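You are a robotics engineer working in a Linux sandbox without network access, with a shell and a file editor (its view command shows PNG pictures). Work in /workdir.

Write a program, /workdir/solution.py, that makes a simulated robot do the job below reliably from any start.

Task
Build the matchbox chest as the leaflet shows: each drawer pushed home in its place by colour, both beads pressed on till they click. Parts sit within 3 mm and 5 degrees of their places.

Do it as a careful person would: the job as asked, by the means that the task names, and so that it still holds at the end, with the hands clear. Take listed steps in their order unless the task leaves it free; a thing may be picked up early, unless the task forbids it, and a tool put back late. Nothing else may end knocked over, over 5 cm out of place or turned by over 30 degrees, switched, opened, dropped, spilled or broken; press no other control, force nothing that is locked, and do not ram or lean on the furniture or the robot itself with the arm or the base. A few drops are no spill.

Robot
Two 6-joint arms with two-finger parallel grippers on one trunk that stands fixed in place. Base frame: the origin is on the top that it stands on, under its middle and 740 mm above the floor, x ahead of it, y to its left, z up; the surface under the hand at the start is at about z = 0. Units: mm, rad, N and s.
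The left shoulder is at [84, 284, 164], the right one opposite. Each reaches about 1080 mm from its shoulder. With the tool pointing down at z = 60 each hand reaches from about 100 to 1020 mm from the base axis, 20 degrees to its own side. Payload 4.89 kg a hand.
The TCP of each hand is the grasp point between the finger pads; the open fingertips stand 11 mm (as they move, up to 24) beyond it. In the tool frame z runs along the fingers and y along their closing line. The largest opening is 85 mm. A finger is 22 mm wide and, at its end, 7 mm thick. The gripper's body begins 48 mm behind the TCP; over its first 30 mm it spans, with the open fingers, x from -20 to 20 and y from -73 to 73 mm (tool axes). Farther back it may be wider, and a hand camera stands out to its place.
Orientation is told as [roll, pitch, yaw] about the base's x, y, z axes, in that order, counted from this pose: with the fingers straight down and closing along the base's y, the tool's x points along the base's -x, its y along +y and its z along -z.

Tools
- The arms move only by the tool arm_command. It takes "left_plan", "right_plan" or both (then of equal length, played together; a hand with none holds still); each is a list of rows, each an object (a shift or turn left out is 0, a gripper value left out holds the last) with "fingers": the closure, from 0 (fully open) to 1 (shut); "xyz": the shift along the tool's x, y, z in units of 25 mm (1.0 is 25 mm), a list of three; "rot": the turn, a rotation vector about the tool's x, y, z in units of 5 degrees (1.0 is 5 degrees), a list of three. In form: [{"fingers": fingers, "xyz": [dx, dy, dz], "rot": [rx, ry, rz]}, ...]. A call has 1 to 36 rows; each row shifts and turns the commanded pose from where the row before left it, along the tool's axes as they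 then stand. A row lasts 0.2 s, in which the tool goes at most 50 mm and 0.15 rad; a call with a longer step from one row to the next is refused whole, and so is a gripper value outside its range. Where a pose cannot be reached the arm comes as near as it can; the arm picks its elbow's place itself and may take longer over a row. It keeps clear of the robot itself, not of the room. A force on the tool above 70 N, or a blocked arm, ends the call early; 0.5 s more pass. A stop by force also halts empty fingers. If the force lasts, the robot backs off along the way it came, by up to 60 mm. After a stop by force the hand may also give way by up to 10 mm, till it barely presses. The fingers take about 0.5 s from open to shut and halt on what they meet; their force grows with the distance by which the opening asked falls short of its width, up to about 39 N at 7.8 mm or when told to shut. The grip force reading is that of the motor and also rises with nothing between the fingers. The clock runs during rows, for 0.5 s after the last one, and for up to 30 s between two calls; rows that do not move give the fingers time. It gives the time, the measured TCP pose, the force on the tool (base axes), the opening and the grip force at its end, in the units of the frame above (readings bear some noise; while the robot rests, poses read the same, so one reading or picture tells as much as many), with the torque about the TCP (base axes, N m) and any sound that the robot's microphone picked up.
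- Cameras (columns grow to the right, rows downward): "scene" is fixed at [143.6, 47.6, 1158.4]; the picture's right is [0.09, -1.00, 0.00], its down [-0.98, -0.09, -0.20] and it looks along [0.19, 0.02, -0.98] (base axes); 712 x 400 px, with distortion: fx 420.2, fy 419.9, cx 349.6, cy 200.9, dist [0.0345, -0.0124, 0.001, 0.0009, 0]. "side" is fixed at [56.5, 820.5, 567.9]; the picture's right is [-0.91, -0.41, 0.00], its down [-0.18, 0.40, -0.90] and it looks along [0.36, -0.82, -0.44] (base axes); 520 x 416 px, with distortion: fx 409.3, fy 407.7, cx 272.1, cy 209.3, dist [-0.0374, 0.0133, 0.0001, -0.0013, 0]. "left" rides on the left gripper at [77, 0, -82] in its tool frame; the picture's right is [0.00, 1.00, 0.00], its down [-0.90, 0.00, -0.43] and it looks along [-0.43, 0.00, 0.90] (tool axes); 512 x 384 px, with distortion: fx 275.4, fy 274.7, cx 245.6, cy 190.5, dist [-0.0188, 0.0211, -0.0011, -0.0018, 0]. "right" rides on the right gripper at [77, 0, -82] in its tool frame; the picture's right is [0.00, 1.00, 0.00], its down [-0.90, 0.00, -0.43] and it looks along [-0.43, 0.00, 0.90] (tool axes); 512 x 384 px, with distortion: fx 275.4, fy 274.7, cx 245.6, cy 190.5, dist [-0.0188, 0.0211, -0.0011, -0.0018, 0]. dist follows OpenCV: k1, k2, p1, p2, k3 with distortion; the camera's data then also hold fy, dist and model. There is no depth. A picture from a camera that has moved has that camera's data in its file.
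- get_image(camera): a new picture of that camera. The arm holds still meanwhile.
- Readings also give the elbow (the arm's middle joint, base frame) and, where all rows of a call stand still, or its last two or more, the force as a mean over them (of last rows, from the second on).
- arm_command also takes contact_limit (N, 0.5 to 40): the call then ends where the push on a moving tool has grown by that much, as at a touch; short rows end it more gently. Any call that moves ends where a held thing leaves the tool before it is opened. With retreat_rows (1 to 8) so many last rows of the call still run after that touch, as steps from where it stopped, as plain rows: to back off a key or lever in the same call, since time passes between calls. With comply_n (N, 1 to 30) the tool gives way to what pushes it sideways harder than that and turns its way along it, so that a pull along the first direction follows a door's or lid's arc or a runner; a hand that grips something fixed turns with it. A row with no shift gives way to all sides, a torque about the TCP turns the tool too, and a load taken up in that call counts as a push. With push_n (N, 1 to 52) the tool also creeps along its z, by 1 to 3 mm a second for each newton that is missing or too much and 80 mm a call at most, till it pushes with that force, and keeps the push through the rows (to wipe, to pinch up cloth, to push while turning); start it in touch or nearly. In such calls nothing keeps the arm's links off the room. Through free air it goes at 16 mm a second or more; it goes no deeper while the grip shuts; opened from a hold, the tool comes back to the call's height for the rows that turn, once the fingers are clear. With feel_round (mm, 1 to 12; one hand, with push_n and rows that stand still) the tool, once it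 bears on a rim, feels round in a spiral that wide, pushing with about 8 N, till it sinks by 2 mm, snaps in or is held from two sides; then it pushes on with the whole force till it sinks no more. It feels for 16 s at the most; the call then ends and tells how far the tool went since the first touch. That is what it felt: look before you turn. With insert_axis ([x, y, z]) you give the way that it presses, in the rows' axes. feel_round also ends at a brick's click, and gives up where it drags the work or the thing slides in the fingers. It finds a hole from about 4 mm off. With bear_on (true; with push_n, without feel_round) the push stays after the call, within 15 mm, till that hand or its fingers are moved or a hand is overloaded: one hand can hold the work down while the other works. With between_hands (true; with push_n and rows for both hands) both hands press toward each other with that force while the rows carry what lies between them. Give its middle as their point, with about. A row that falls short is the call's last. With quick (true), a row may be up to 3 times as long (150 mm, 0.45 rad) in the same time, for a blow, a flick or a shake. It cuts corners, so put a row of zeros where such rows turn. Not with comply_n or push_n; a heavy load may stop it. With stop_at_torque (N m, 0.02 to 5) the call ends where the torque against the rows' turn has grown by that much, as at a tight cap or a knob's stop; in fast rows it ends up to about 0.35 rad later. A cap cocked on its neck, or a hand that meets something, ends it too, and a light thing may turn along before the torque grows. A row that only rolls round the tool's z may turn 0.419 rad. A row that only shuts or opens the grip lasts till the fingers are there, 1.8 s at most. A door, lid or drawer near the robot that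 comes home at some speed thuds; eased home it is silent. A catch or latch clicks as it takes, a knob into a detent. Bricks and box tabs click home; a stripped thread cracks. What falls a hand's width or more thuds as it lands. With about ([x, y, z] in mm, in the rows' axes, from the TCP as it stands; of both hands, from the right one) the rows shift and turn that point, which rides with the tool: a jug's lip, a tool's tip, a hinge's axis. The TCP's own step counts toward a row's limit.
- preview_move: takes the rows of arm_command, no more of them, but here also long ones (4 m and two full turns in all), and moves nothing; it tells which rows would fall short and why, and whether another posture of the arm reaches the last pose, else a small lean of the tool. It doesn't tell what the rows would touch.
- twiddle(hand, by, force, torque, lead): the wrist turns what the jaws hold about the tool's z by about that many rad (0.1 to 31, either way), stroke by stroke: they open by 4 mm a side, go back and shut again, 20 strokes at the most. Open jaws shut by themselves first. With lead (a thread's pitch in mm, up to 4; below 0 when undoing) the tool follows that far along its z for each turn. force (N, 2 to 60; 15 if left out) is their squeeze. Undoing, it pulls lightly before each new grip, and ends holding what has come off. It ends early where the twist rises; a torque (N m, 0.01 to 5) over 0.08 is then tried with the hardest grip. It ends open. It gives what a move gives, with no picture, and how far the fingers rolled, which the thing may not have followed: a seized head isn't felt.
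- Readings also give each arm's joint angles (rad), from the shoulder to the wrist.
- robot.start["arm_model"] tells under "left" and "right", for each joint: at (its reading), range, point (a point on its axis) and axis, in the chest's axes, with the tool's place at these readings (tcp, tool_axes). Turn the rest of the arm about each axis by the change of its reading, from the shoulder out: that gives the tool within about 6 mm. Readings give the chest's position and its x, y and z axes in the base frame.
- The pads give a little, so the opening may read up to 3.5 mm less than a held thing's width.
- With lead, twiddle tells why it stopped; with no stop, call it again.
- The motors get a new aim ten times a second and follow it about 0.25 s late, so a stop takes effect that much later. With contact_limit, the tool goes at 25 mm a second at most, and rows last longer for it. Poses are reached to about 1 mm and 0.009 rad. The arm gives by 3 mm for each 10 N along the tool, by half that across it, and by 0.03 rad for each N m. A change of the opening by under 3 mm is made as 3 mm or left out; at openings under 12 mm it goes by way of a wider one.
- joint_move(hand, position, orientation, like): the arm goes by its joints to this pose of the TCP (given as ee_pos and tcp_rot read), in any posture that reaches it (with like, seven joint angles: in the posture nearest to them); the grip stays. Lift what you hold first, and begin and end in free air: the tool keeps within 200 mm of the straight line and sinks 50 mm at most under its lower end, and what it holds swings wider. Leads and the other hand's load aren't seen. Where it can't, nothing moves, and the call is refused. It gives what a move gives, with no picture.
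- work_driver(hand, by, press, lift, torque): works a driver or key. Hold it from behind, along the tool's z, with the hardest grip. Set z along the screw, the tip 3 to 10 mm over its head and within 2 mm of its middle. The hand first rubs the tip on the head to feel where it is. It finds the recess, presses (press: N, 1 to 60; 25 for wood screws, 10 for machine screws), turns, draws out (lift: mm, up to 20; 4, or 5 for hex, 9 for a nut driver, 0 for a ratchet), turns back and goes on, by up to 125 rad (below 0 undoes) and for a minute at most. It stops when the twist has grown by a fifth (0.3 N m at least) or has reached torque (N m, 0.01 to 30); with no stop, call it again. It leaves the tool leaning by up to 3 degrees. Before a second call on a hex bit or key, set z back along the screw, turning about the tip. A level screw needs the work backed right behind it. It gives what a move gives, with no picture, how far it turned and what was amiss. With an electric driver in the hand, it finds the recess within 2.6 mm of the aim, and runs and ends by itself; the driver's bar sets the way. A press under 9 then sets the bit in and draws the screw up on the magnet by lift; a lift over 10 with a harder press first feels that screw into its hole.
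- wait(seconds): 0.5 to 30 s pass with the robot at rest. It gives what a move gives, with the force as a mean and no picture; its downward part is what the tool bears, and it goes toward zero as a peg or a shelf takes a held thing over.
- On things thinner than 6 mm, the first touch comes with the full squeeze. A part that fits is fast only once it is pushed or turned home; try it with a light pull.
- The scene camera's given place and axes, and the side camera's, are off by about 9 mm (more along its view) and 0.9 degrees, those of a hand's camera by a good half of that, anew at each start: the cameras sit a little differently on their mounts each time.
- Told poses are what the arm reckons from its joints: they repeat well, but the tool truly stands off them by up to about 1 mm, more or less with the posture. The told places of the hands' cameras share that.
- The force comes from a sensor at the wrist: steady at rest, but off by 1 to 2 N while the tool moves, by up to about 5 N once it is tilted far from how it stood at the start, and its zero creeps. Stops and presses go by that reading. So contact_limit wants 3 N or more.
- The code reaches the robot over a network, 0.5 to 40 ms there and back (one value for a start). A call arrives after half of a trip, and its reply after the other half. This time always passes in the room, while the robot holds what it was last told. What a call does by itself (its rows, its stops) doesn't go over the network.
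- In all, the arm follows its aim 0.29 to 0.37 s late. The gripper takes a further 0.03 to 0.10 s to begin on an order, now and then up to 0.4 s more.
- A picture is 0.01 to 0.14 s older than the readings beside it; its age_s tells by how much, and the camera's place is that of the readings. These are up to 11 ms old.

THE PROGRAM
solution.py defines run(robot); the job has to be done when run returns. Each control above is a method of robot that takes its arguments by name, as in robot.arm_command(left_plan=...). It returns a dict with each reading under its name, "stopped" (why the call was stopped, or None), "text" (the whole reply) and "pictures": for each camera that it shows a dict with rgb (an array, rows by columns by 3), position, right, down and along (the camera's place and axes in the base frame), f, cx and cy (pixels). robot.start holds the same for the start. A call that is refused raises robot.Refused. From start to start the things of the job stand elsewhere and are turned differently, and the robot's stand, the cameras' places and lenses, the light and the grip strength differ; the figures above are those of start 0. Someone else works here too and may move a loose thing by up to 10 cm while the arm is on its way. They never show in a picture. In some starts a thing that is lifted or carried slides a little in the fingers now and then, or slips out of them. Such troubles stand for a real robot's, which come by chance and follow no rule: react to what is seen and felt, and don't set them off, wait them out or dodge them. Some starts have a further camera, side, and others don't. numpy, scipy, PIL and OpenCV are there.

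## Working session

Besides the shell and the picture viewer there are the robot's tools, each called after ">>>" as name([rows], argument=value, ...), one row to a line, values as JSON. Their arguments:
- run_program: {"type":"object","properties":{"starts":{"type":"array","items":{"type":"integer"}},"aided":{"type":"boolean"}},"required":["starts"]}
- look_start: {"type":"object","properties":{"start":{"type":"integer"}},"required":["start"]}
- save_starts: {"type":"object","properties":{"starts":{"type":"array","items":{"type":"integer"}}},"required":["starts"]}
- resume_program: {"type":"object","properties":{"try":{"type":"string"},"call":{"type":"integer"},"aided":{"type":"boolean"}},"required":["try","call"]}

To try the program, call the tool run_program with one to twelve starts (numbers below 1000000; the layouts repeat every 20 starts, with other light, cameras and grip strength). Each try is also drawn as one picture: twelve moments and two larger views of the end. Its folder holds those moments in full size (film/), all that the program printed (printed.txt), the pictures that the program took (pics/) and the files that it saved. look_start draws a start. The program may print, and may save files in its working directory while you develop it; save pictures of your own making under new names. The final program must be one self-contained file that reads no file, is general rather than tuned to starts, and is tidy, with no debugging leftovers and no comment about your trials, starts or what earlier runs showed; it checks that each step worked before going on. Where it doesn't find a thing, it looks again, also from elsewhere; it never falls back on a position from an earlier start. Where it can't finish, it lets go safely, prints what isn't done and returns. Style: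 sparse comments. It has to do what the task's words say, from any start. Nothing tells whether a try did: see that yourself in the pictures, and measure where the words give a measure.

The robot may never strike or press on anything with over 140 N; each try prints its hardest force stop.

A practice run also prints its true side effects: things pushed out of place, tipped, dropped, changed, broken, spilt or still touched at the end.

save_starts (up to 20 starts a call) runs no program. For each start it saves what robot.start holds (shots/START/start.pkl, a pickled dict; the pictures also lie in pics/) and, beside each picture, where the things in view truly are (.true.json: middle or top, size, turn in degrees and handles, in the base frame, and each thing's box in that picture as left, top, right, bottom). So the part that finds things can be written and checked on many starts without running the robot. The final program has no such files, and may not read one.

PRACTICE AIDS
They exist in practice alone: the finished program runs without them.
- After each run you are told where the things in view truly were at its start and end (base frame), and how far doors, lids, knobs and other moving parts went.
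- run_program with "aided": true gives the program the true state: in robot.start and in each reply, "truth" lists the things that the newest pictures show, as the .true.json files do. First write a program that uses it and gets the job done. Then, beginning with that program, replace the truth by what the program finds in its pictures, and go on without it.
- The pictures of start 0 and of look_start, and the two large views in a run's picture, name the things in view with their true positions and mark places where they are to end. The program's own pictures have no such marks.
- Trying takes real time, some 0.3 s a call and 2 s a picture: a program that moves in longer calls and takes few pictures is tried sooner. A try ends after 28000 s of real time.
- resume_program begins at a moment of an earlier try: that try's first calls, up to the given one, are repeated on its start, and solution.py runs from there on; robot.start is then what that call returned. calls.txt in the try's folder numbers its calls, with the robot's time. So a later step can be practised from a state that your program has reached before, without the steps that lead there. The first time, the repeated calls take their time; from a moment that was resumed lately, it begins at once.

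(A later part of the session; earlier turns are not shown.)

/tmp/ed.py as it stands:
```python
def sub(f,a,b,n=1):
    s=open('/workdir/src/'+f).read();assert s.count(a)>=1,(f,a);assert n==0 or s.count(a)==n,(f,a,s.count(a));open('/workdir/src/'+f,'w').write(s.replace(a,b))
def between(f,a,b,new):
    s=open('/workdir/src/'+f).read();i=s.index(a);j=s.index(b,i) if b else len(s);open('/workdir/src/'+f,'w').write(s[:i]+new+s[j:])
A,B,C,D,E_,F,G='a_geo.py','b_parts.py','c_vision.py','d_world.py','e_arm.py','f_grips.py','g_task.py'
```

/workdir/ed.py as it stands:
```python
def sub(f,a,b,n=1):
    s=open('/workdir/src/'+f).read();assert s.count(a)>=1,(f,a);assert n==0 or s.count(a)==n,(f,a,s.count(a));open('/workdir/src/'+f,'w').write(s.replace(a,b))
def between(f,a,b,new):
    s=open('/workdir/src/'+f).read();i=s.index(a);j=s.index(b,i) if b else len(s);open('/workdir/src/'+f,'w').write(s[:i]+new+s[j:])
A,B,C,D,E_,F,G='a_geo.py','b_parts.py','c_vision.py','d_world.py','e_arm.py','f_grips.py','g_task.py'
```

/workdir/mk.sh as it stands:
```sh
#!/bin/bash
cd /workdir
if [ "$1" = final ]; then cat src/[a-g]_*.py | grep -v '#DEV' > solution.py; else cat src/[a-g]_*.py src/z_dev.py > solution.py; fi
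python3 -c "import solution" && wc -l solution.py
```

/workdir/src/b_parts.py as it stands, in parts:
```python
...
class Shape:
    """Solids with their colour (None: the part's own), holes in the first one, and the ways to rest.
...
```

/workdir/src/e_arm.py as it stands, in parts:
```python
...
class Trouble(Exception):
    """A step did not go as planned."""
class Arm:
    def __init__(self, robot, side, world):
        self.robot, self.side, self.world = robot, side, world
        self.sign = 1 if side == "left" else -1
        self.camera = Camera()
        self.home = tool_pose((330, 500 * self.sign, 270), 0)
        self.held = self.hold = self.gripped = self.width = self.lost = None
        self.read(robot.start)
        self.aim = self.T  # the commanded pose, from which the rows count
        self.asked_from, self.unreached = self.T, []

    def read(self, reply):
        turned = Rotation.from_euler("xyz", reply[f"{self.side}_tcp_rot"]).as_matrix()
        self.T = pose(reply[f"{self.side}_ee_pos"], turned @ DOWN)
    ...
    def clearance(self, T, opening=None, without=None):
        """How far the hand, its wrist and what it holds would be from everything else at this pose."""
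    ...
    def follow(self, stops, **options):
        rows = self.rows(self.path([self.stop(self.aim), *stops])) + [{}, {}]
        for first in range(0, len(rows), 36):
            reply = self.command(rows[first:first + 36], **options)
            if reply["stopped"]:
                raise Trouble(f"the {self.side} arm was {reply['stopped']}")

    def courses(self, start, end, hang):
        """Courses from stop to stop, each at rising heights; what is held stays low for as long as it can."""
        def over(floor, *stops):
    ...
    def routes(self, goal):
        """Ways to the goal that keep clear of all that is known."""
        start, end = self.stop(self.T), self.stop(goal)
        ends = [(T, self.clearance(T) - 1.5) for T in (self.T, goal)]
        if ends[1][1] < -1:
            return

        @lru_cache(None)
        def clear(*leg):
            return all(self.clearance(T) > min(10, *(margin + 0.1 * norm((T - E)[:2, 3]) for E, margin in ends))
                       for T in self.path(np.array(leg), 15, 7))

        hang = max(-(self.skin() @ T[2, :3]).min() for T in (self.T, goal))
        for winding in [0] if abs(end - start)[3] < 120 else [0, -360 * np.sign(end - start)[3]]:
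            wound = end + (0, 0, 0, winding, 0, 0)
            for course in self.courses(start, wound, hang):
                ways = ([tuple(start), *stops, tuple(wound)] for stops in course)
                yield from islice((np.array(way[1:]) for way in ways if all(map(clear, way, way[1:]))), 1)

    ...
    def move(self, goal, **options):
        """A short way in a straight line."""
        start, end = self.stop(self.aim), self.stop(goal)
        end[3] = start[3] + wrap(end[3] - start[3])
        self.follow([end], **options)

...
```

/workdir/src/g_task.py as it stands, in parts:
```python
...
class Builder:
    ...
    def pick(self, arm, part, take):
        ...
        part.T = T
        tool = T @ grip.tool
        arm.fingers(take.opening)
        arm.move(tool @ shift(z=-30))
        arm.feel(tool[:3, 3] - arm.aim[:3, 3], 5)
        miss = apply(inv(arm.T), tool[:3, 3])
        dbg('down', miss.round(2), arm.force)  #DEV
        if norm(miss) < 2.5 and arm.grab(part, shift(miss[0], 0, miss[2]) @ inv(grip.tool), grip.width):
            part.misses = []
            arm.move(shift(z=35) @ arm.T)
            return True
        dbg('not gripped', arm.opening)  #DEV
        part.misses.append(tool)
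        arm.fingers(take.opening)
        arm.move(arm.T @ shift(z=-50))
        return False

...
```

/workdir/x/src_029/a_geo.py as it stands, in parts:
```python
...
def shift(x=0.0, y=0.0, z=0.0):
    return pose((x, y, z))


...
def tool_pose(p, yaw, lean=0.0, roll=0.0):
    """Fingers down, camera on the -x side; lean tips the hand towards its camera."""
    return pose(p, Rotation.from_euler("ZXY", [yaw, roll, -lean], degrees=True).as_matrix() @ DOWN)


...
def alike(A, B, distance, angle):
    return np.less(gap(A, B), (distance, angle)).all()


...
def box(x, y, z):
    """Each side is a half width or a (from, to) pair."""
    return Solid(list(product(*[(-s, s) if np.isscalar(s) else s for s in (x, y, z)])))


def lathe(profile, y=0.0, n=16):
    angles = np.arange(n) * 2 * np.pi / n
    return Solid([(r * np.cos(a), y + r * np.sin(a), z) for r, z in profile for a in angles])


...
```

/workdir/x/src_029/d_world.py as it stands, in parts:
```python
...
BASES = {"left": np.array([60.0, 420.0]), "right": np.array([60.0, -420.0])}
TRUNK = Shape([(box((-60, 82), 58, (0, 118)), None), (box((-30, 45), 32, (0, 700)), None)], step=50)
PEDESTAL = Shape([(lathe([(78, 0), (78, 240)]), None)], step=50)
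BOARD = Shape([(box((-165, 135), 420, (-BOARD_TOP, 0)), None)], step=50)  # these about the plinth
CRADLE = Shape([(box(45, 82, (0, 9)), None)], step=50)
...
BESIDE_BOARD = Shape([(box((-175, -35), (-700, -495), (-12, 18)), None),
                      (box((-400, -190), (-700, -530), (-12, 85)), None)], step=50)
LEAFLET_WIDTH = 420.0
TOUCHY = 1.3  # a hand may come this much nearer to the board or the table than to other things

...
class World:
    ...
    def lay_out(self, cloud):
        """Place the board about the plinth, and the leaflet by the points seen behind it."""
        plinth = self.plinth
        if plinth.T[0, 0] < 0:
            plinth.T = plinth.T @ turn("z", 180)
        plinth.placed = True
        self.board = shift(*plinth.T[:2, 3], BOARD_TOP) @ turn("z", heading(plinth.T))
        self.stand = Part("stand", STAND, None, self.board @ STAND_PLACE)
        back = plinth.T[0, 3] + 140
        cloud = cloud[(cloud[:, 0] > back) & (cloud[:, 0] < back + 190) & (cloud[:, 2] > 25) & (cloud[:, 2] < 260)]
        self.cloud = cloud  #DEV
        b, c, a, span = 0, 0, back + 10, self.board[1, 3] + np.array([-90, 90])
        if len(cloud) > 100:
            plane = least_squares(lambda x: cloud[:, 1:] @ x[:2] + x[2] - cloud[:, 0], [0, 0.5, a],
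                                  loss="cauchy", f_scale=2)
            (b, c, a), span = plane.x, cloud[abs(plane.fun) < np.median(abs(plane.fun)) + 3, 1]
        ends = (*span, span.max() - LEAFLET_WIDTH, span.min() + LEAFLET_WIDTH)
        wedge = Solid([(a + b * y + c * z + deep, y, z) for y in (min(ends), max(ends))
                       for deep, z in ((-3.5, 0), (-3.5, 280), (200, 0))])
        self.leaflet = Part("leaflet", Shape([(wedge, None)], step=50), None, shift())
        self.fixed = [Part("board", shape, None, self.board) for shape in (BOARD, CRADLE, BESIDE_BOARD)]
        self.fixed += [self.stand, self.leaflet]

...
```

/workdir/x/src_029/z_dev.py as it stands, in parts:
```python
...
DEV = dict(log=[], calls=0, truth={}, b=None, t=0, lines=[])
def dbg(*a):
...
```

View /workdir/v/trunk.png

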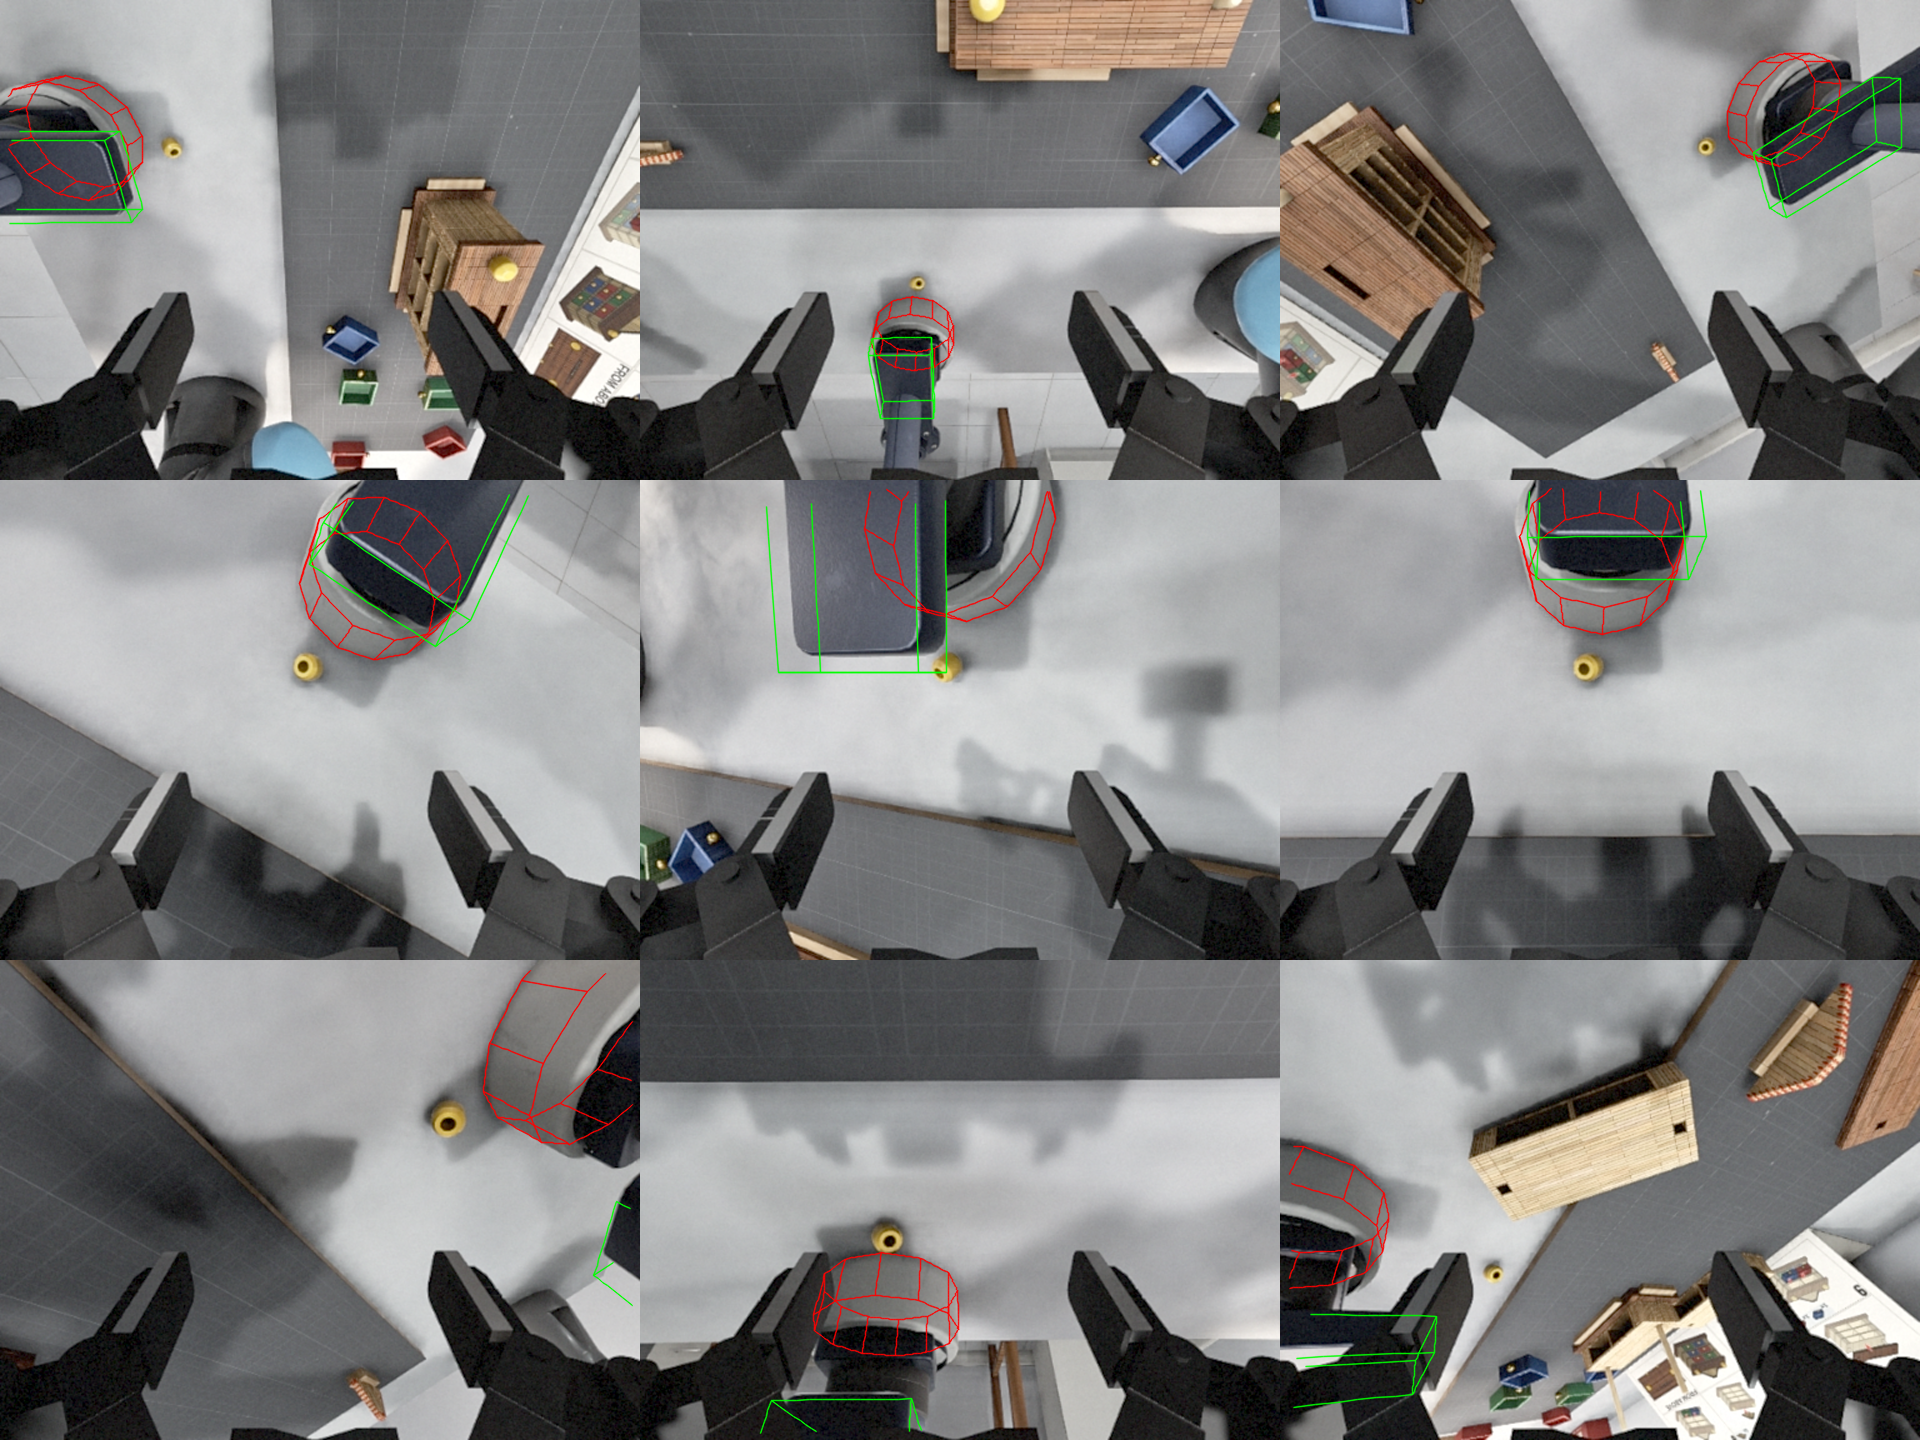

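```bash
cd /workdir && cat rs.py; sed -n 370,410p runs/031_start72/calls.txt | tr '\n' ';'; python3 - <<'E'
from ed import *
sub(D,'''TRUNK = Shape([(box((-60, 82), 58, (0, 118)), None), (box((-30, 45), 32, (0, 700)), None)], step=50)
''','''TRUNK = Shape([(solid, None) for solid in (lathe([(53, 0), (53, 92)]), box((-60, 79), 29, (87, 115)),
                                           box((-30, 45), 32, (0, 700)))], step=50)
''')
sub(D,'''LEAFLET_WIDTH = 420.0
''','''WALL_AND_SHELF = Shape([(box((340, 700), 1500, (-12, 900)), None), (box((20, 340), 1500, (660, 900)), None)], step=500)
LEAFLET_WIDTH = 420.0
''')
sub(D,'(BOARD, CRADLE, BESIDE_BOARD)]','(BOARD, CRADLE, BESIDE_BOARD, WALL_AND_SHELF)]')
sub(E_,'''        self.asked_from, self.unreached = self.T, []

    def read''','''        self.asked_from, self.unreached = self.T, []
        self.barred = []  # goals on the way to which the arm met something

    def read''')
sub(E_,'''            if reply["stopped"]:
                raise Trouble(f"the {self.side} arm was {reply['stopped']}")
''','''            if reply["stopped"]:
                if "contact_limit" not in options:
                    self.barred.append(tool_pose(stops[-1][:3], *stops[-1][3:]))
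                raise Trouble(f"the {self.side} arm was {reply['stopped']}")
''')
sub(E_,'''        if ends[1][1] < -1:
''','''        if ends[1][1] < -1 or any(alike(goal, T, 25, 15) for T in self.barred):
''')
E
./mk.sh;  awk 'length>120' src/[a-g]_*.py | grep -v '#DEV'; grep -h STOPPED runs/0[23]*/dbg.txt | sed 's/.*STOPPED//; s/row [0-9]*/row N/' | sort | uniq -c
```

```text
import pickle,sys,glob,os
run=sorted(glob.glob(f'/workdir/runs/{sys.argv[1]}*'))[0];c=pickle.load(open(run+'/checks.pkl','rb'))[int(sys.argv[2])]
if 'cloud' not in c:c['cloud']=pickle.load(open('x/clouds.pkl','rb'))[int(run.split('start')[1])][0].astype('f4')
os.system('./mk.sh');open('solution.py','a').write(f"\nRESUME = pickle.loads({pickle.dumps(c)!r})\n"+(open(sys.argv[3]).read() if len(sys.argv)>3 else ''));print(os.path.basename(run),'call',c['call'])
370 424.6 s arm_command;371 424.6 s get_image;372 424.8 s preview_move;373 432.7 s arm_command;374 434.2 s arm_command;375 434.2 s get_image;376 434.3 s preview_move;377 440.2 s arm_command;378 440.2 s get_image;379 440.3 s preview_move;380 443.9 s arm_command;381 443.9 s get_image;382 444.0 s preview_move;383 444.0 s preview_move;384 444.0 s preview_move;385 444.1 s preview_move;386 444.1 s preview_move;387 444.1 s preview_move;388 444.1 s preview_move;389 451.8 s arm_command;390 451.8 s get_image;391 453.4 s preview_move;392 456.7 s arm_command;393 456.7 s get_image;394 456.8 s preview_move;395 460.4 s arm_command;396 460.4 s get_image;397 460.5 s preview_move;398 463.2 s arm_command;399 463.2 s get_image;400 464.4 s preview_move;401 469.1 s arm_command;402 486.9 s arm_command;403 488.7 s arm_command;404 492.7 s arm_command;405 492.9 s preview_move;406 497.3 s arm_command;407 497.3 s get_image;408 497.4 s preview_move;409 500.1 s arm_command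;410 500.1 s get_image;1833 solution.py
      1  stopped in row N (left hand): the arm was blocked (hand on something outside); the commanded pose is now the measured one
      4  stopped in row N (left hand): the arm was blocked; the commanded pose is now the measured one
     13  stopped in row N (left hand): the held thing left the tool; the commanded pose is now the measured one
     10  stopped in row N (right hand): the held thing left the tool; the commanded pose is now the measured one
```

```bash
cd /workdir && python3 - <<'E'
from ed import *
sub(E_,'if "contact_limit" not in options:','if "blocked" in reply["stopped"]:')
E
cat x/upto6.py; python3 rs.py 032_start72 5 x/upto6.py
```

```text
def build(b):
    b.survey()
    for seat in b.seats[:6]:
        if checkpoint(b, seat): continue
        b.fill(seat)
Builder.build = build
1833 solution.py
032_start72 call 416
```

>>> resume_program(try="031_start72", call=407)

```text
start 72: the program ran to its end; ended at 1298 s after 978 calls; force stops 0; side effects: none; picture: runs/033_start72/film.png
truly, at the start (base frame, mm): chest storey middle [423.0, -27.0, 26.0], turned -91.0 degrees; matchbox drawer middle [390.0, -260.0, 22.0], turned 12.0 degrees; matchbox drawer middle [389.0, -362.0, 22.0], turned -90.0 degrees; chest storey middle [326.0, 75.0, 26.0], turned -90.0 degrees; matchbox drawer middle [425.0, -497.0, 22.0], turned 43.0 degrees; matchbox drawer middle [249.0, -245.0, 22.0], turned -127.0 degrees; chest storey middle [148.0, 117.0, 22.0], turned -133.0 degrees; matchbox drawer middle [269.0, -340.0, 22.0], turned 176.0 degrees; matchbox drawer middle [272.0, -529.0, 22.0], turned 89.0 degrees; chest top middle [342.0, 261.0, 17.0], turned -47.0 degrees; crest middle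 [234.0, 225.0, 33.0], turned -90.0 degrees; corner bead middle [142.0, -45.0, 9.0], turned -2.0 degrees; corner bead middle [130.0, -168.0, 8.0], turned 149.0 degrees; chest kit leaflet middle [589.0, -120.0, 133.0], turned -90.0 degrees; chest plinth middle [339.0, -120.0, 68.0], turned -90.0 degrees; chest kit board middle [324.0, -120.0, 11.0], turned -90.0 degrees
truly, at the end (base frame, mm): chest storey middle [340.0, -121.0, 92.0], turned -90.0 degrees; matchbox drawer middle [390.0, -260.0, 22.0], turned 12.0 degrees; matchbox drawer middle [389.0, -362.0, 22.0], turned -90.0 degrees; chest storey middle [340.0, -121.0, 38.0], turned -90.0 degrees; matchbox drawer middle [425.0, -497.0, 22.0], turned 43.0 degrees; matchbox drawer middle [249.0, -245.0, 22.0], turned -127.0 degrees; chest storey middle [340.0, -121.0, 65.0], turned -90.0 degrees; matchbox drawer middle [269.0, -340.0, 22.0], turned 176.0 degrees; matchbox drawer middle [272.0, -529.0, 22.0], turned 89.0 degrees; chest top middle [339.0, -121.0, 110.0], turned -90.0 degrees; crest middle [234.0, 225.0, 33.0], turned -90.0 degrees; corner bead middle [339.0, -178.0, 122.0], turned 131.0 degrees; corner bead middle [339.0, -63.0, 122.0], turned 88.0 degrees; beech block middle [234.0, -695.0, 14.0], turned -90.0 degrees; stain bottle middle [114.0, -682.0, 39.0], turned -90.0 degrees; wax brush middle [119.0, -762.0, 45.0], turned -90.0 degrees
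right bead: the left arm finds no way to [255.  40.  61.]
right bead: the left arm finds no way to [252.  40.  63.]
right bead: the left arm finds no way to [256.  40.  61.]
right bead: the left arm finds no way to [251.  40.  62.]
right bead: the left arm finds no way to [252.  40.  62.]
right bead: the left arm finds no way to [255.  40.  62.]
right bead: the left arm finds no way to [254.  40.  61.]
Not done: crest, blue drawer of storey 1, green drawer of storey 1, red drawer of storey 2, blue drawer of storey 2, green drawer of storey 3, red drawer of storey 3.
```

```bash
cd /workdir; grep -v "^.*reach \(left\|right\)" runs/033_start72/dbg.txt | cut -c1-170 | head -120; grep " reach " runs/033_start72/dbg.txt | cut -c1-150 | head -40
```

```text
[0 0s p0] ===== 5 right bead
[132 516s p2] bore 0.0
[132 516s p2] best bead [(0.0)]
[132 516s p2] examined bead [141.7 -45.2   7.7] y162 t139 0.0 2
[132 516s p2] lost bead [141.7 -45.2   7.7] y162 t139
[147 533s p5] bore 3.0
[147 533s p5] best bead [(0.68)]
[147 533s p5] bore 0.0
[147 533s p5] best bead [(0.0)]
[147 533s p5] bore 0.36
[147 533s p5] best bead [(0.45)]
[147 533s p5] found again bead [77.3 -7.8  7.9] y48 t139
[156 545s p8] bore 2.98
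[156 545s p8] best bead [(0.65)]
[156 545s p8] examined bead [77.  -8.4  8.8] y60 t139 0.65 3
[160 551s p8] staging bead left [150.  26.  -0.] [-0. 26.  0.] [259.  40.  27.] -0.8
[163 569s p9] hover bead [ 0.05 -0.26 -0.19] [0.32 0.  ] 0.64
[166 574s p9] down [-0.32 -0.09 -0.23] [ 0.1 -1.6 -0.8]
[168 576s p9] grab bead 16 15.9
[169 578s p9] TROUBLE the left arm finds no way to [255.  40.  61.]
[235 606s p12] bore 3.0
[235 606s p12] best bead [(0.66)]
[235 606s p12] examined bead [76.5 -8.7  8.3] y54 t139 0.66 3
[239 613s p12] staging bead left [144.  26.   0.] [-0. 26.  0.] [259.  40.  27.] -0.8
[242 631s p13] hover bead [-0.36 -0.15  0.16] [0.42 0.  ] 0.62
[245 636s p13] down [ 0.66 -0.14  0.63] [-0.2 -0.9 -1.3]
[247 639s p13] grab bead 16 15.9
[248 640s p13] TROUBLE the left arm finds no way to [252.  40.  63.]
[314 668s p16] bore 3.0
[314 668s p16] best bead [(0.63)]
[314 668s p16] examined bead [75.1 -8.8  8.2] y66 t139 0.63 3
[318 674s p16] staging bead left [156.  26.  -0.] [-0. 26.  0.] [259.  40.  27.] -0.8
[321 692s p17] hover bead [-0.36 -0.35  0.16] [0.52 0.  ] 0.67
[324 698s p17] down [ 0.29  0.21 -0.76] [-0.5 -1.1 -0.7]
[326 700s p17] grab bead 16 15.1
[327 701s p17] TROUBLE the left arm finds no way to [256.  40.  61.]
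[393 726s p20] bore 3.0
[393 726s p20] best bead [(0.64)]
[393 726s p20] examined bead [73.7 -7.8  8.6] y60 t139 0.64 3
[397 733s p20] staging bead left [150.  26.   0.] [-0. 26.  0.] [259.  40.  27.] -0.8
[400 751s p21] hover bead [ 0.02  0.12 -0.01] [0.13 0.  ] 0.57
[403 756s p21] down [-0.65  0.64  0.32] [ 0.2 -1.3 -1.1]
[405 758s p21] grab bead 16 14.9
[406 760s p21] TROUBLE the left arm finds no way to [251.  40.  62.]
[471 782s p24] bore 3.0
[471 782s p24] best bead [(0.68)]
[471 782s p24] examined bead [74.4 -6.2  8.3] y66 t139 0.68 3
[475 788s p24] staging bead left [156.  26.   0.] [-0. 26.  0.] [259.  40.  27.] -0.8
[479 807s p25] hover bead [-0.03  0.03  0.08] [0.09 0.  ] 0.66
[482 812s p25] down [ 0.32 -0.4  -0.73] [ 0.  -1.1 -1.1]
[484 814s p25] grab bead 16 15.1
[485 816s p25] TROUBLE the left arm finds no way to [252.  40.  62.]
[551 845s p28] bore 3.0
[551 845s p28] best bead [(0.66)]
[551 845s p28] examined bead [75.1 -5.7  8. ] y66 t139 0.66 3
[555 851s p28] staging bead left [156.  26.   0.] [-0. 26.  0.] [259.  40.  27.] -0.8
[559 869s p29] hover bead [-0.35  0.06  0.3 ] [0.47 0.  ] 0.64
[562 874s p29] down [-0.31 -0.25 -0.47] [ 0.3 -1.3 -1. ]
[564 876s p29] grab bead 16 14.9
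[565 878s p29] TROUBLE the left arm finds no way to [251.  40.  62.]
[631 907s p32] bore 3.0
[631 907s p32] best bead [(0.66)]
[631 907s p32] examined bead [75.1 -5.3  8.5] y66 t139 0.66 3
[635 914s p32] staging bead left [156.  26.   0.] [-0. 26.  0.] [259.  40.  27.] -0.8
[638 933s p33] hover bead [-0.01 -0.13 -0.02] [0.13 0.  ] 0.69
[641 938s p33] down [-0.13 -0.16  0.23] [ 0.3 -0.9 -1.9]
[643 941s p33] grab bead 16 14.9
[644 942s p33] TROUBLE the left arm finds no way to [255.  40.  62.]
[710 972s p36] bore 3.0
[710 972s p36] best bead [(0.64)]
[710 972s p36] examined bead [75.6 -5.1  8.6] y66 t139 0.64 3
[714 978s p36] staging bead left [156.  26.   0.] [-0. 26.  0.] [259.  40.  27.] -0.8
[717 997s p37] hover bead [0.02 0.02 0.01] [0.03 0.  ] 0.68
[720 1003s p37] down [ 0.17 -0.02  0.49] [ 0.1 -1.3 -1.1]
[722 1005s p37] grab bead 16 14.9
[723 1006s p37] TROUBLE the left arm finds no way to [255.  40.  62.]
[789 1036s p40] bore 3.0
[789 1036s p40] best bead [(0.66)]
[789 1036s p40] examined bead [75.9 -4.4  8.5] y66 t139 0.66 3
[793 1042s p40] staging bead left [156.  26.   0.] [-0. 26.  0.] [259.  40.  27.] -0.8
[796 1061s p41] hover bead [-0.06 -0.04  0.07] [0.1 0. ] 0.7
[799 1066s p41] down [-0.79 -0.26 -0.09] [-0.6 -1.8 -1.3]
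[801 1069s p41] grab bead 16 14.9
[802 1070s p41] TROUBLE the left arm finds no way to [254.  40.  61.]
[868 1099s p44] bore 3.0
[868 1099s p44] best bead [(0.66)]
[868 1099s p44] examined bead [77.  -3.7  8.7] y66 t139 0.66 3
[872 1106s p44] staging bead left [156.  26.   0.] [-0. 26.  0.] [259.  40.  27.] -0.8
[876 1124s p45] hover bead [ 0.11 -0.14 -0.16] [0.24 0.  ] 0.68
[879 1130s p45] down [ 0.73 -0.15 -0.03] [ 0.3 -1.5 -1.7]
[881 1132s p45] grab bead 16 14.9
[900 1163s p49] bore 2.0
[900 1163s p49] best bead [(0.69)]
[900 1163s p49] examined bead [264.9  38.8  21.2] y-78 t139 0.69 4
[904 1171s p49] staging bead left [ 12. -19.  -0.] [-0. 30.  0.] [297.  70.  20.] 0.0
[907 1188s p50] hover bead [ 0.14 -0.09  0.  ] [0.16 0.  ] 0.76
[910 1194s p50] down [ 0.    0.03 -0.41] [-0.2 -0.9 -0.4]
[912 1196s p50] grab bead 16 15.7
[931 1224s p54] bore 1.0
[931 1224s p54] best bead [(0.71)]
[931 1224s p54] examined bead [304.3  69.7  20.3] y-90 t90 0.71 4
[933 1224s p54] plan left cost 8.2 30 [ -0. -15.  -0.] [-120.   75.    0.]
[940 1235s p56] chest [ 339.38 -121.62   12.05] -0.12 0.66
[940 1235s p56] support [0. 0. 0.] -0.12 0.0
[943 1242s p57] hover bead [ 0.08  0.03 -0.33] [0.34 0.  ] 0.73
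[946 1248s p57] down [-0.2   0.04 -0.41] [ 0.4 -1.5 -0.6]
[948 1250s p57] grab bead 16 15.7
[954 1263s p57] rim bead 1.73 [-0.7 -4.   0.9]
[957 1267s p57] settle 0 [-0.3  0.5  0.2] 0.28
[958 1269s p57] insert bead (0, 0) left 2.8 short 3.5 [0.01 0.36 2.8 ] [-0.8 -4.  -0.9]
[964 1281s p57] touch 1.5 [-0.2 -0.1  1.4]
[965 1283s p57] HEARD heard: snap
[965 1283s p57] press 25 -0.19999999999998863 [-3.   2.3 25.3]
[976 1292s p60] chest [ 338.97 -121.09   12.72] -0.18 0.67
[976 1292s p60] support [-0.08  0.   -0.  ] -0.18 0.75
[976 1292s p60] verify bead 0 [1.   0.5  0.24] 0.6 0.87
[978 1298s p60] cpu 188
[4 501s p1] reach left [ 134.  -45.   75. -180.   20.    0.] (row 1: the arm would meet the other arm; short by 30.0 mm and 0.0 rad
[5 501s p1] reach left [ 134.  -45.   75. -180.   20.    0.] (row 1: the arm would meet the other arm; short by 34.0 mm and 0.0 rad
[6 501s p1] reach left [ 134.  -45.   75. -180.   20.    0.] (row 1: the arm would meet the other arm; short by 19.0 mm and 0.0 rad
[7 501s p1] reach left [ 134.  -45.   75. -180.   20.    0.] (row 1: the arm would meet the other arm; short by 34.0 mm and 0.0 rad
[8 501s p1] reach left [134. -45.  75. 180.  20.   0.] (row 2: the arm would meet the other arm; short by 2.0 mm and 0.209 ra
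[9 501s p1] reach left [134. -45.  75. 180.  20.   0.] (row 1: the arm would meet the other arm; short by 34.0 mm and 0.0 rad
[10 501s p1] reach left [134. -45.  75. 180.  20.   0.] (row 1: the arm would meet the other arm; short by 30.0 mm and 0.0 rad
[11 501s p1] reach left [134. -45.  75. 180.  20.   0.] (row 1: the arm would meet the other arm; short by 34.0 mm and 0.0 rad
[12 501s p1] reach left [134. -45.  75. 180.  20.   0.] (row 1: the arm would meet the other arm; short by 19.0 mm and 0.0 rad
[13 501s p1] reach left [134. -45.  75. 180.  20.   0.] (row 1: the arm would meet the other arm; short by 34.0 mm and 0.0 rad
[14 501s p1] reach left [ 141.  -74.   70. -150.   14.  -21.] (row 1: the arm would meet the other arm; short by 31.0 mm and 0.0 rad
[15 501s p1] reach left [ 141.  -74.   70. -150.   14.  -21.] (row 1: the arm would meet the other arm; short by 34.0 mm and 0.0 rad
[16 501s p1] reach left [ 141.  -74.   70. -150.   14.  -21.] (row 1: the arm would meet the other arm; short by 21.0 mm and 0.0 rad
[17 501s p1] reach left [ 141.  -74.   70. -150.   14.  -21.] (row 1: the arm would meet the other arm; short by 34.0 mm and 0.0 rad
[18 501s p1] reach left [141. -74.  70. 210.  14. -21.] (row 8: joint 6 at its end (1 is at the shoulder); short by 2.0 mm and
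[19 501s p1] reach left [141. -74.  70. 210.  14. -21.] (row 1: the arm would meet the other arm; short by 34.0 mm and 0.0 rad
[20 501s p1] reach left [141. -74.  70. 210.  14. -21.] (row 1: the arm would meet the other arm; short by 31.0 mm and 0.0 rad
[21 501s p1] reach left [141. -74.  70. 210.  14. -21.] (row 1: the arm would meet the other arm; short by 34.0 mm and 0.0 rad
[22 501s p1] reach left [141. -74.  70. 210.  14. -21.] (row 1: the arm would meet the other arm; short by 21.0 mm and 0.0 rad
[23 501s p1] reach left [141. -74.  70. 210.  14. -21.] (row 1: the arm would meet the other arm; short by 34.0 mm and 0.0 rad
[24 501s p1] reach left [ 137.  -53.   75. -150.   20.   -4.] (row 1: the arm would meet the other arm; short by 30.0 mm and 0.0 rad
[25 501s p1] reach left [ 137.  -53.   75. -150.   20.   -4.] (row 1: the arm would meet the other arm; short by 34.0 mm and 0.0 rad
[26 501s p1] reach left [ 137.  -53.   75. -150.   20.   -4.] (row 1: the arm would meet the other arm; short by 19.0 mm and 0.0 rad
[27 501s p1] reach left [ 137.  -53.   75. -150.   20.   -4.] (row 1: the arm would meet the other arm; short by 34.0 mm and 0.0 rad
[28 501s p1] reach left [137. -53.  75. 210.  20.  -4.] (row 2: the arm would meet the other arm; short by 1.0 mm and 0.262 ra
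[29 501s p1] reach left [137. -53.  75. 210.  20.  -4.] (row 1: the arm would meet the other arm; short by 34.0 mm and 0.0 rad
[30 501s p1] reach left [137. -53.  75. 210.  20.  -4.] (row 1: the arm would meet the other arm; short by 30.0 mm and 0.0 rad
[31 501s p1] reach left [137. -53.  75. 210.  20.  -4.] (row 1: the arm would meet the other arm; short by 34.0 mm and 0.0 rad
[32 501s p1] reach left [137. -53.  75. 210.  20.  -4.] (row 1: the arm would meet the other arm; short by 19.0 mm and 0.0 rad
[33 501s p1] reach left [137. -53.  75. 210.  20.  -4.] (row 1: the arm would meet the other arm; short by 34.0 mm and 0.0 rad
[34 501s p1] reach left [ 156.  -73.   68. -120.   12.  -24.] (row 1: the arm would meet the other arm; short by 32.0 mm and 0.0 rad
[35 501s p1] reach left [ 156.  -73.   68. -120.   12.  -24.] (row 1: the arm would meet the other arm; short by 35.0 mm and 0.0 rad
[36 501s p1] reach left [ 156.  -73.   68. -120.   12.  -24.] (row 1: the arm would meet the other arm; short by 22.0 mm and 0.0 rad
[37 501s p1] reach left [ 156.  -73.   68. -120.   12.  -24.] (row 1: the arm would meet the other arm; short by 35.0 mm and 0.0 rad
[38 501s p1] reach left [ 129.  -24.   71. -180.   16.   18.] (row 1: the arm would meet the other arm; short by 30.0 mm and 0.0 rad
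[39 501s p1] reach left [ 129.  -24.   71. -180.   16.   18.] (row 1: the arm would meet the other arm; short by 34.0 mm and 0.0 rad
[40 501s p1] reach left [ 129.  -24.   71. -180.   16.   18.] (row 1: the arm would meet the other arm; short by 30.0 mm and 0.0 rad
[41 501s p1] reach left [ 129.  -24.   71. -180.   16.   18.] (row 1: the arm would meet the other arm; short by 34.0 mm and 0.0 rad
[42 501s p1] reach left [129. -24.  71. 180.  16.  18.] (row 1: the arm would meet the other arm; short by 30.0 mm and 0.0 rad
[43 501s p1] reach left [129. -24.  71. 180.  16.  18.] (row 1: the arm would meet the other arm; short by 34.0 mm and 0.0 rad
```

```bash
cd /workdir && python3 - <<'E'
from ed import *
sub(G,'''            part.misses = []
            arm.move(shift(z=35) @ arm.T)
            return True
''','''            part.misses = []
            lifts = shift(z=35) @ arm.T, arm.T @ shift(z=-100)  # straight up, or out from under something
            arm.move(max(lifts, key=lambda T: min(5, arm.clearance(T), arm.clearance(shift(z=45) @ T))))
            dbg('lift', (arm.T - tool)[:3, 3].round())  #DEV
            return True
''')
E
python3 rs.py 032_start72 5 x/upto6.py
```

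```text
1835 solution.py
032_start72 call 416
```

>>> resume_program(try="031_start72", call=407)

```text
start 72: the program ran to its end; ended at 739 s after 265 calls; force stops 0; side effects: none; picture: runs/034_start72/film.png
truly, at the start (base frame, mm): chest storey middle [423.0, -27.0, 26.0], turned -91.0 degrees; matchbox drawer middle [390.0, -260.0, 22.0], turned 12.0 degrees; matchbox drawer middle [389.0, -362.0, 22.0], turned -90.0 degrees; chest storey middle [326.0, 75.0, 26.0], turned -90.0 degrees; matchbox drawer middle [425.0, -497.0, 22.0], turned 43.0 degrees; matchbox drawer middle [249.0, -245.0, 22.0], turned -127.0 degrees; chest storey middle [148.0, 117.0, 22.0], turned -133.0 degrees; matchbox drawer middle [269.0, -340.0, 22.0], turned 176.0 degrees; matchbox drawer middle [272.0, -529.0, 22.0], turned 89.0 degrees; chest top middle [342.0, 261.0, 17.0], turned -47.0 degrees; crest middle [234.0, 225.0, 33.0], turned -90.0 degrees; corner bead middle [142.0, -45.0, 9.0], turned -2.0 degrees; corner bead middle [130.0, -168.0, 8.0], turned 149.0 degrees; chest kit leaflet middle [589.0, -120.0, 133.0], turned -90.0 degrees; chest plinth middle [339.0, -120.0, 68.0], turned -90.0 degrees; chest kit board middle [324.0, -120.0, 11.0], turned -90.0 degrees
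truly, at the end (base frame, mm): chest storey middle [340.0, -121.0, 92.0], turned -90.0 degrees; matchbox drawer middle [390.0, -260.0, 22.0], turned 12.0 degrees; matchbox drawer middle [389.0, -362.0, 22.0], turned -90.0 degrees; chest storey middle [340.0, -121.0, 38.0], turned -90.0 degrees; matchbox drawer middle [425.0, -497.0, 22.0], turned 43.0 degrees; matchbox drawer middle [249.0, -245.0, 22.0], turned -127.0 degrees; chest storey middle [340.0, -121.0, 65.0], turned -90.0 degrees; matchbox drawer middle [269.0, -340.0, 22.0], turned 176.0 degrees; matchbox drawer middle [272.0, -529.0, 22.0], turned 89.0 degrees; chest top middle [340.0, -121.0, 110.0], turned -90.0 degrees; crest middle [234.0, 225.0, 33.0], turned -90.0 degrees; corner bead middle [339.0, -178.0, 122.0], turned 80.0 degrees; corner bead middle [339.0, -63.0, 122.0], turned 88.0 degrees; beech block middle [234.0, -695.0, 14.0], turned -90.0 degrees; stain bottle middle [114.0, -682.0, 39.0], turned -90.0 degrees; wax brush middle [119.0, -762.0, 45.0], turned -90.0 degrees
Not done: crest, blue drawer of storey 1, green drawer of storey 1, red drawer of storey 2, blue drawer of storey 2, green drawer of storey 3, red drawer of storey 3.
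```

```bash
cd /workdir && grep -v " reach " runs/034_start72/dbg.txt | grep "lift\|TROUBLE\|staging\|plan" | cut -c1-120; ./mk.sh
```

```text
[160 551s p8] staging bead left [150.  26.  -0.] [-0. 26.  0.] [259.  40.  27.] -0.8
[169 578s p9] lift [ 39. -21.  89.]
[191 616s p13] staging bead left [-24. -19.   0.] [-0. 30.  0.] [297.  70.  20.] 0.0
[200 638s p14] lift [-1.  1. 35.]
[220 665s p18] plan left cost 8.2 30 [ -0. -15.   0.] [-120.   75.    0.]
[236 692s p21] lift [ 0. -1. 35.]
1835 solution.py
```

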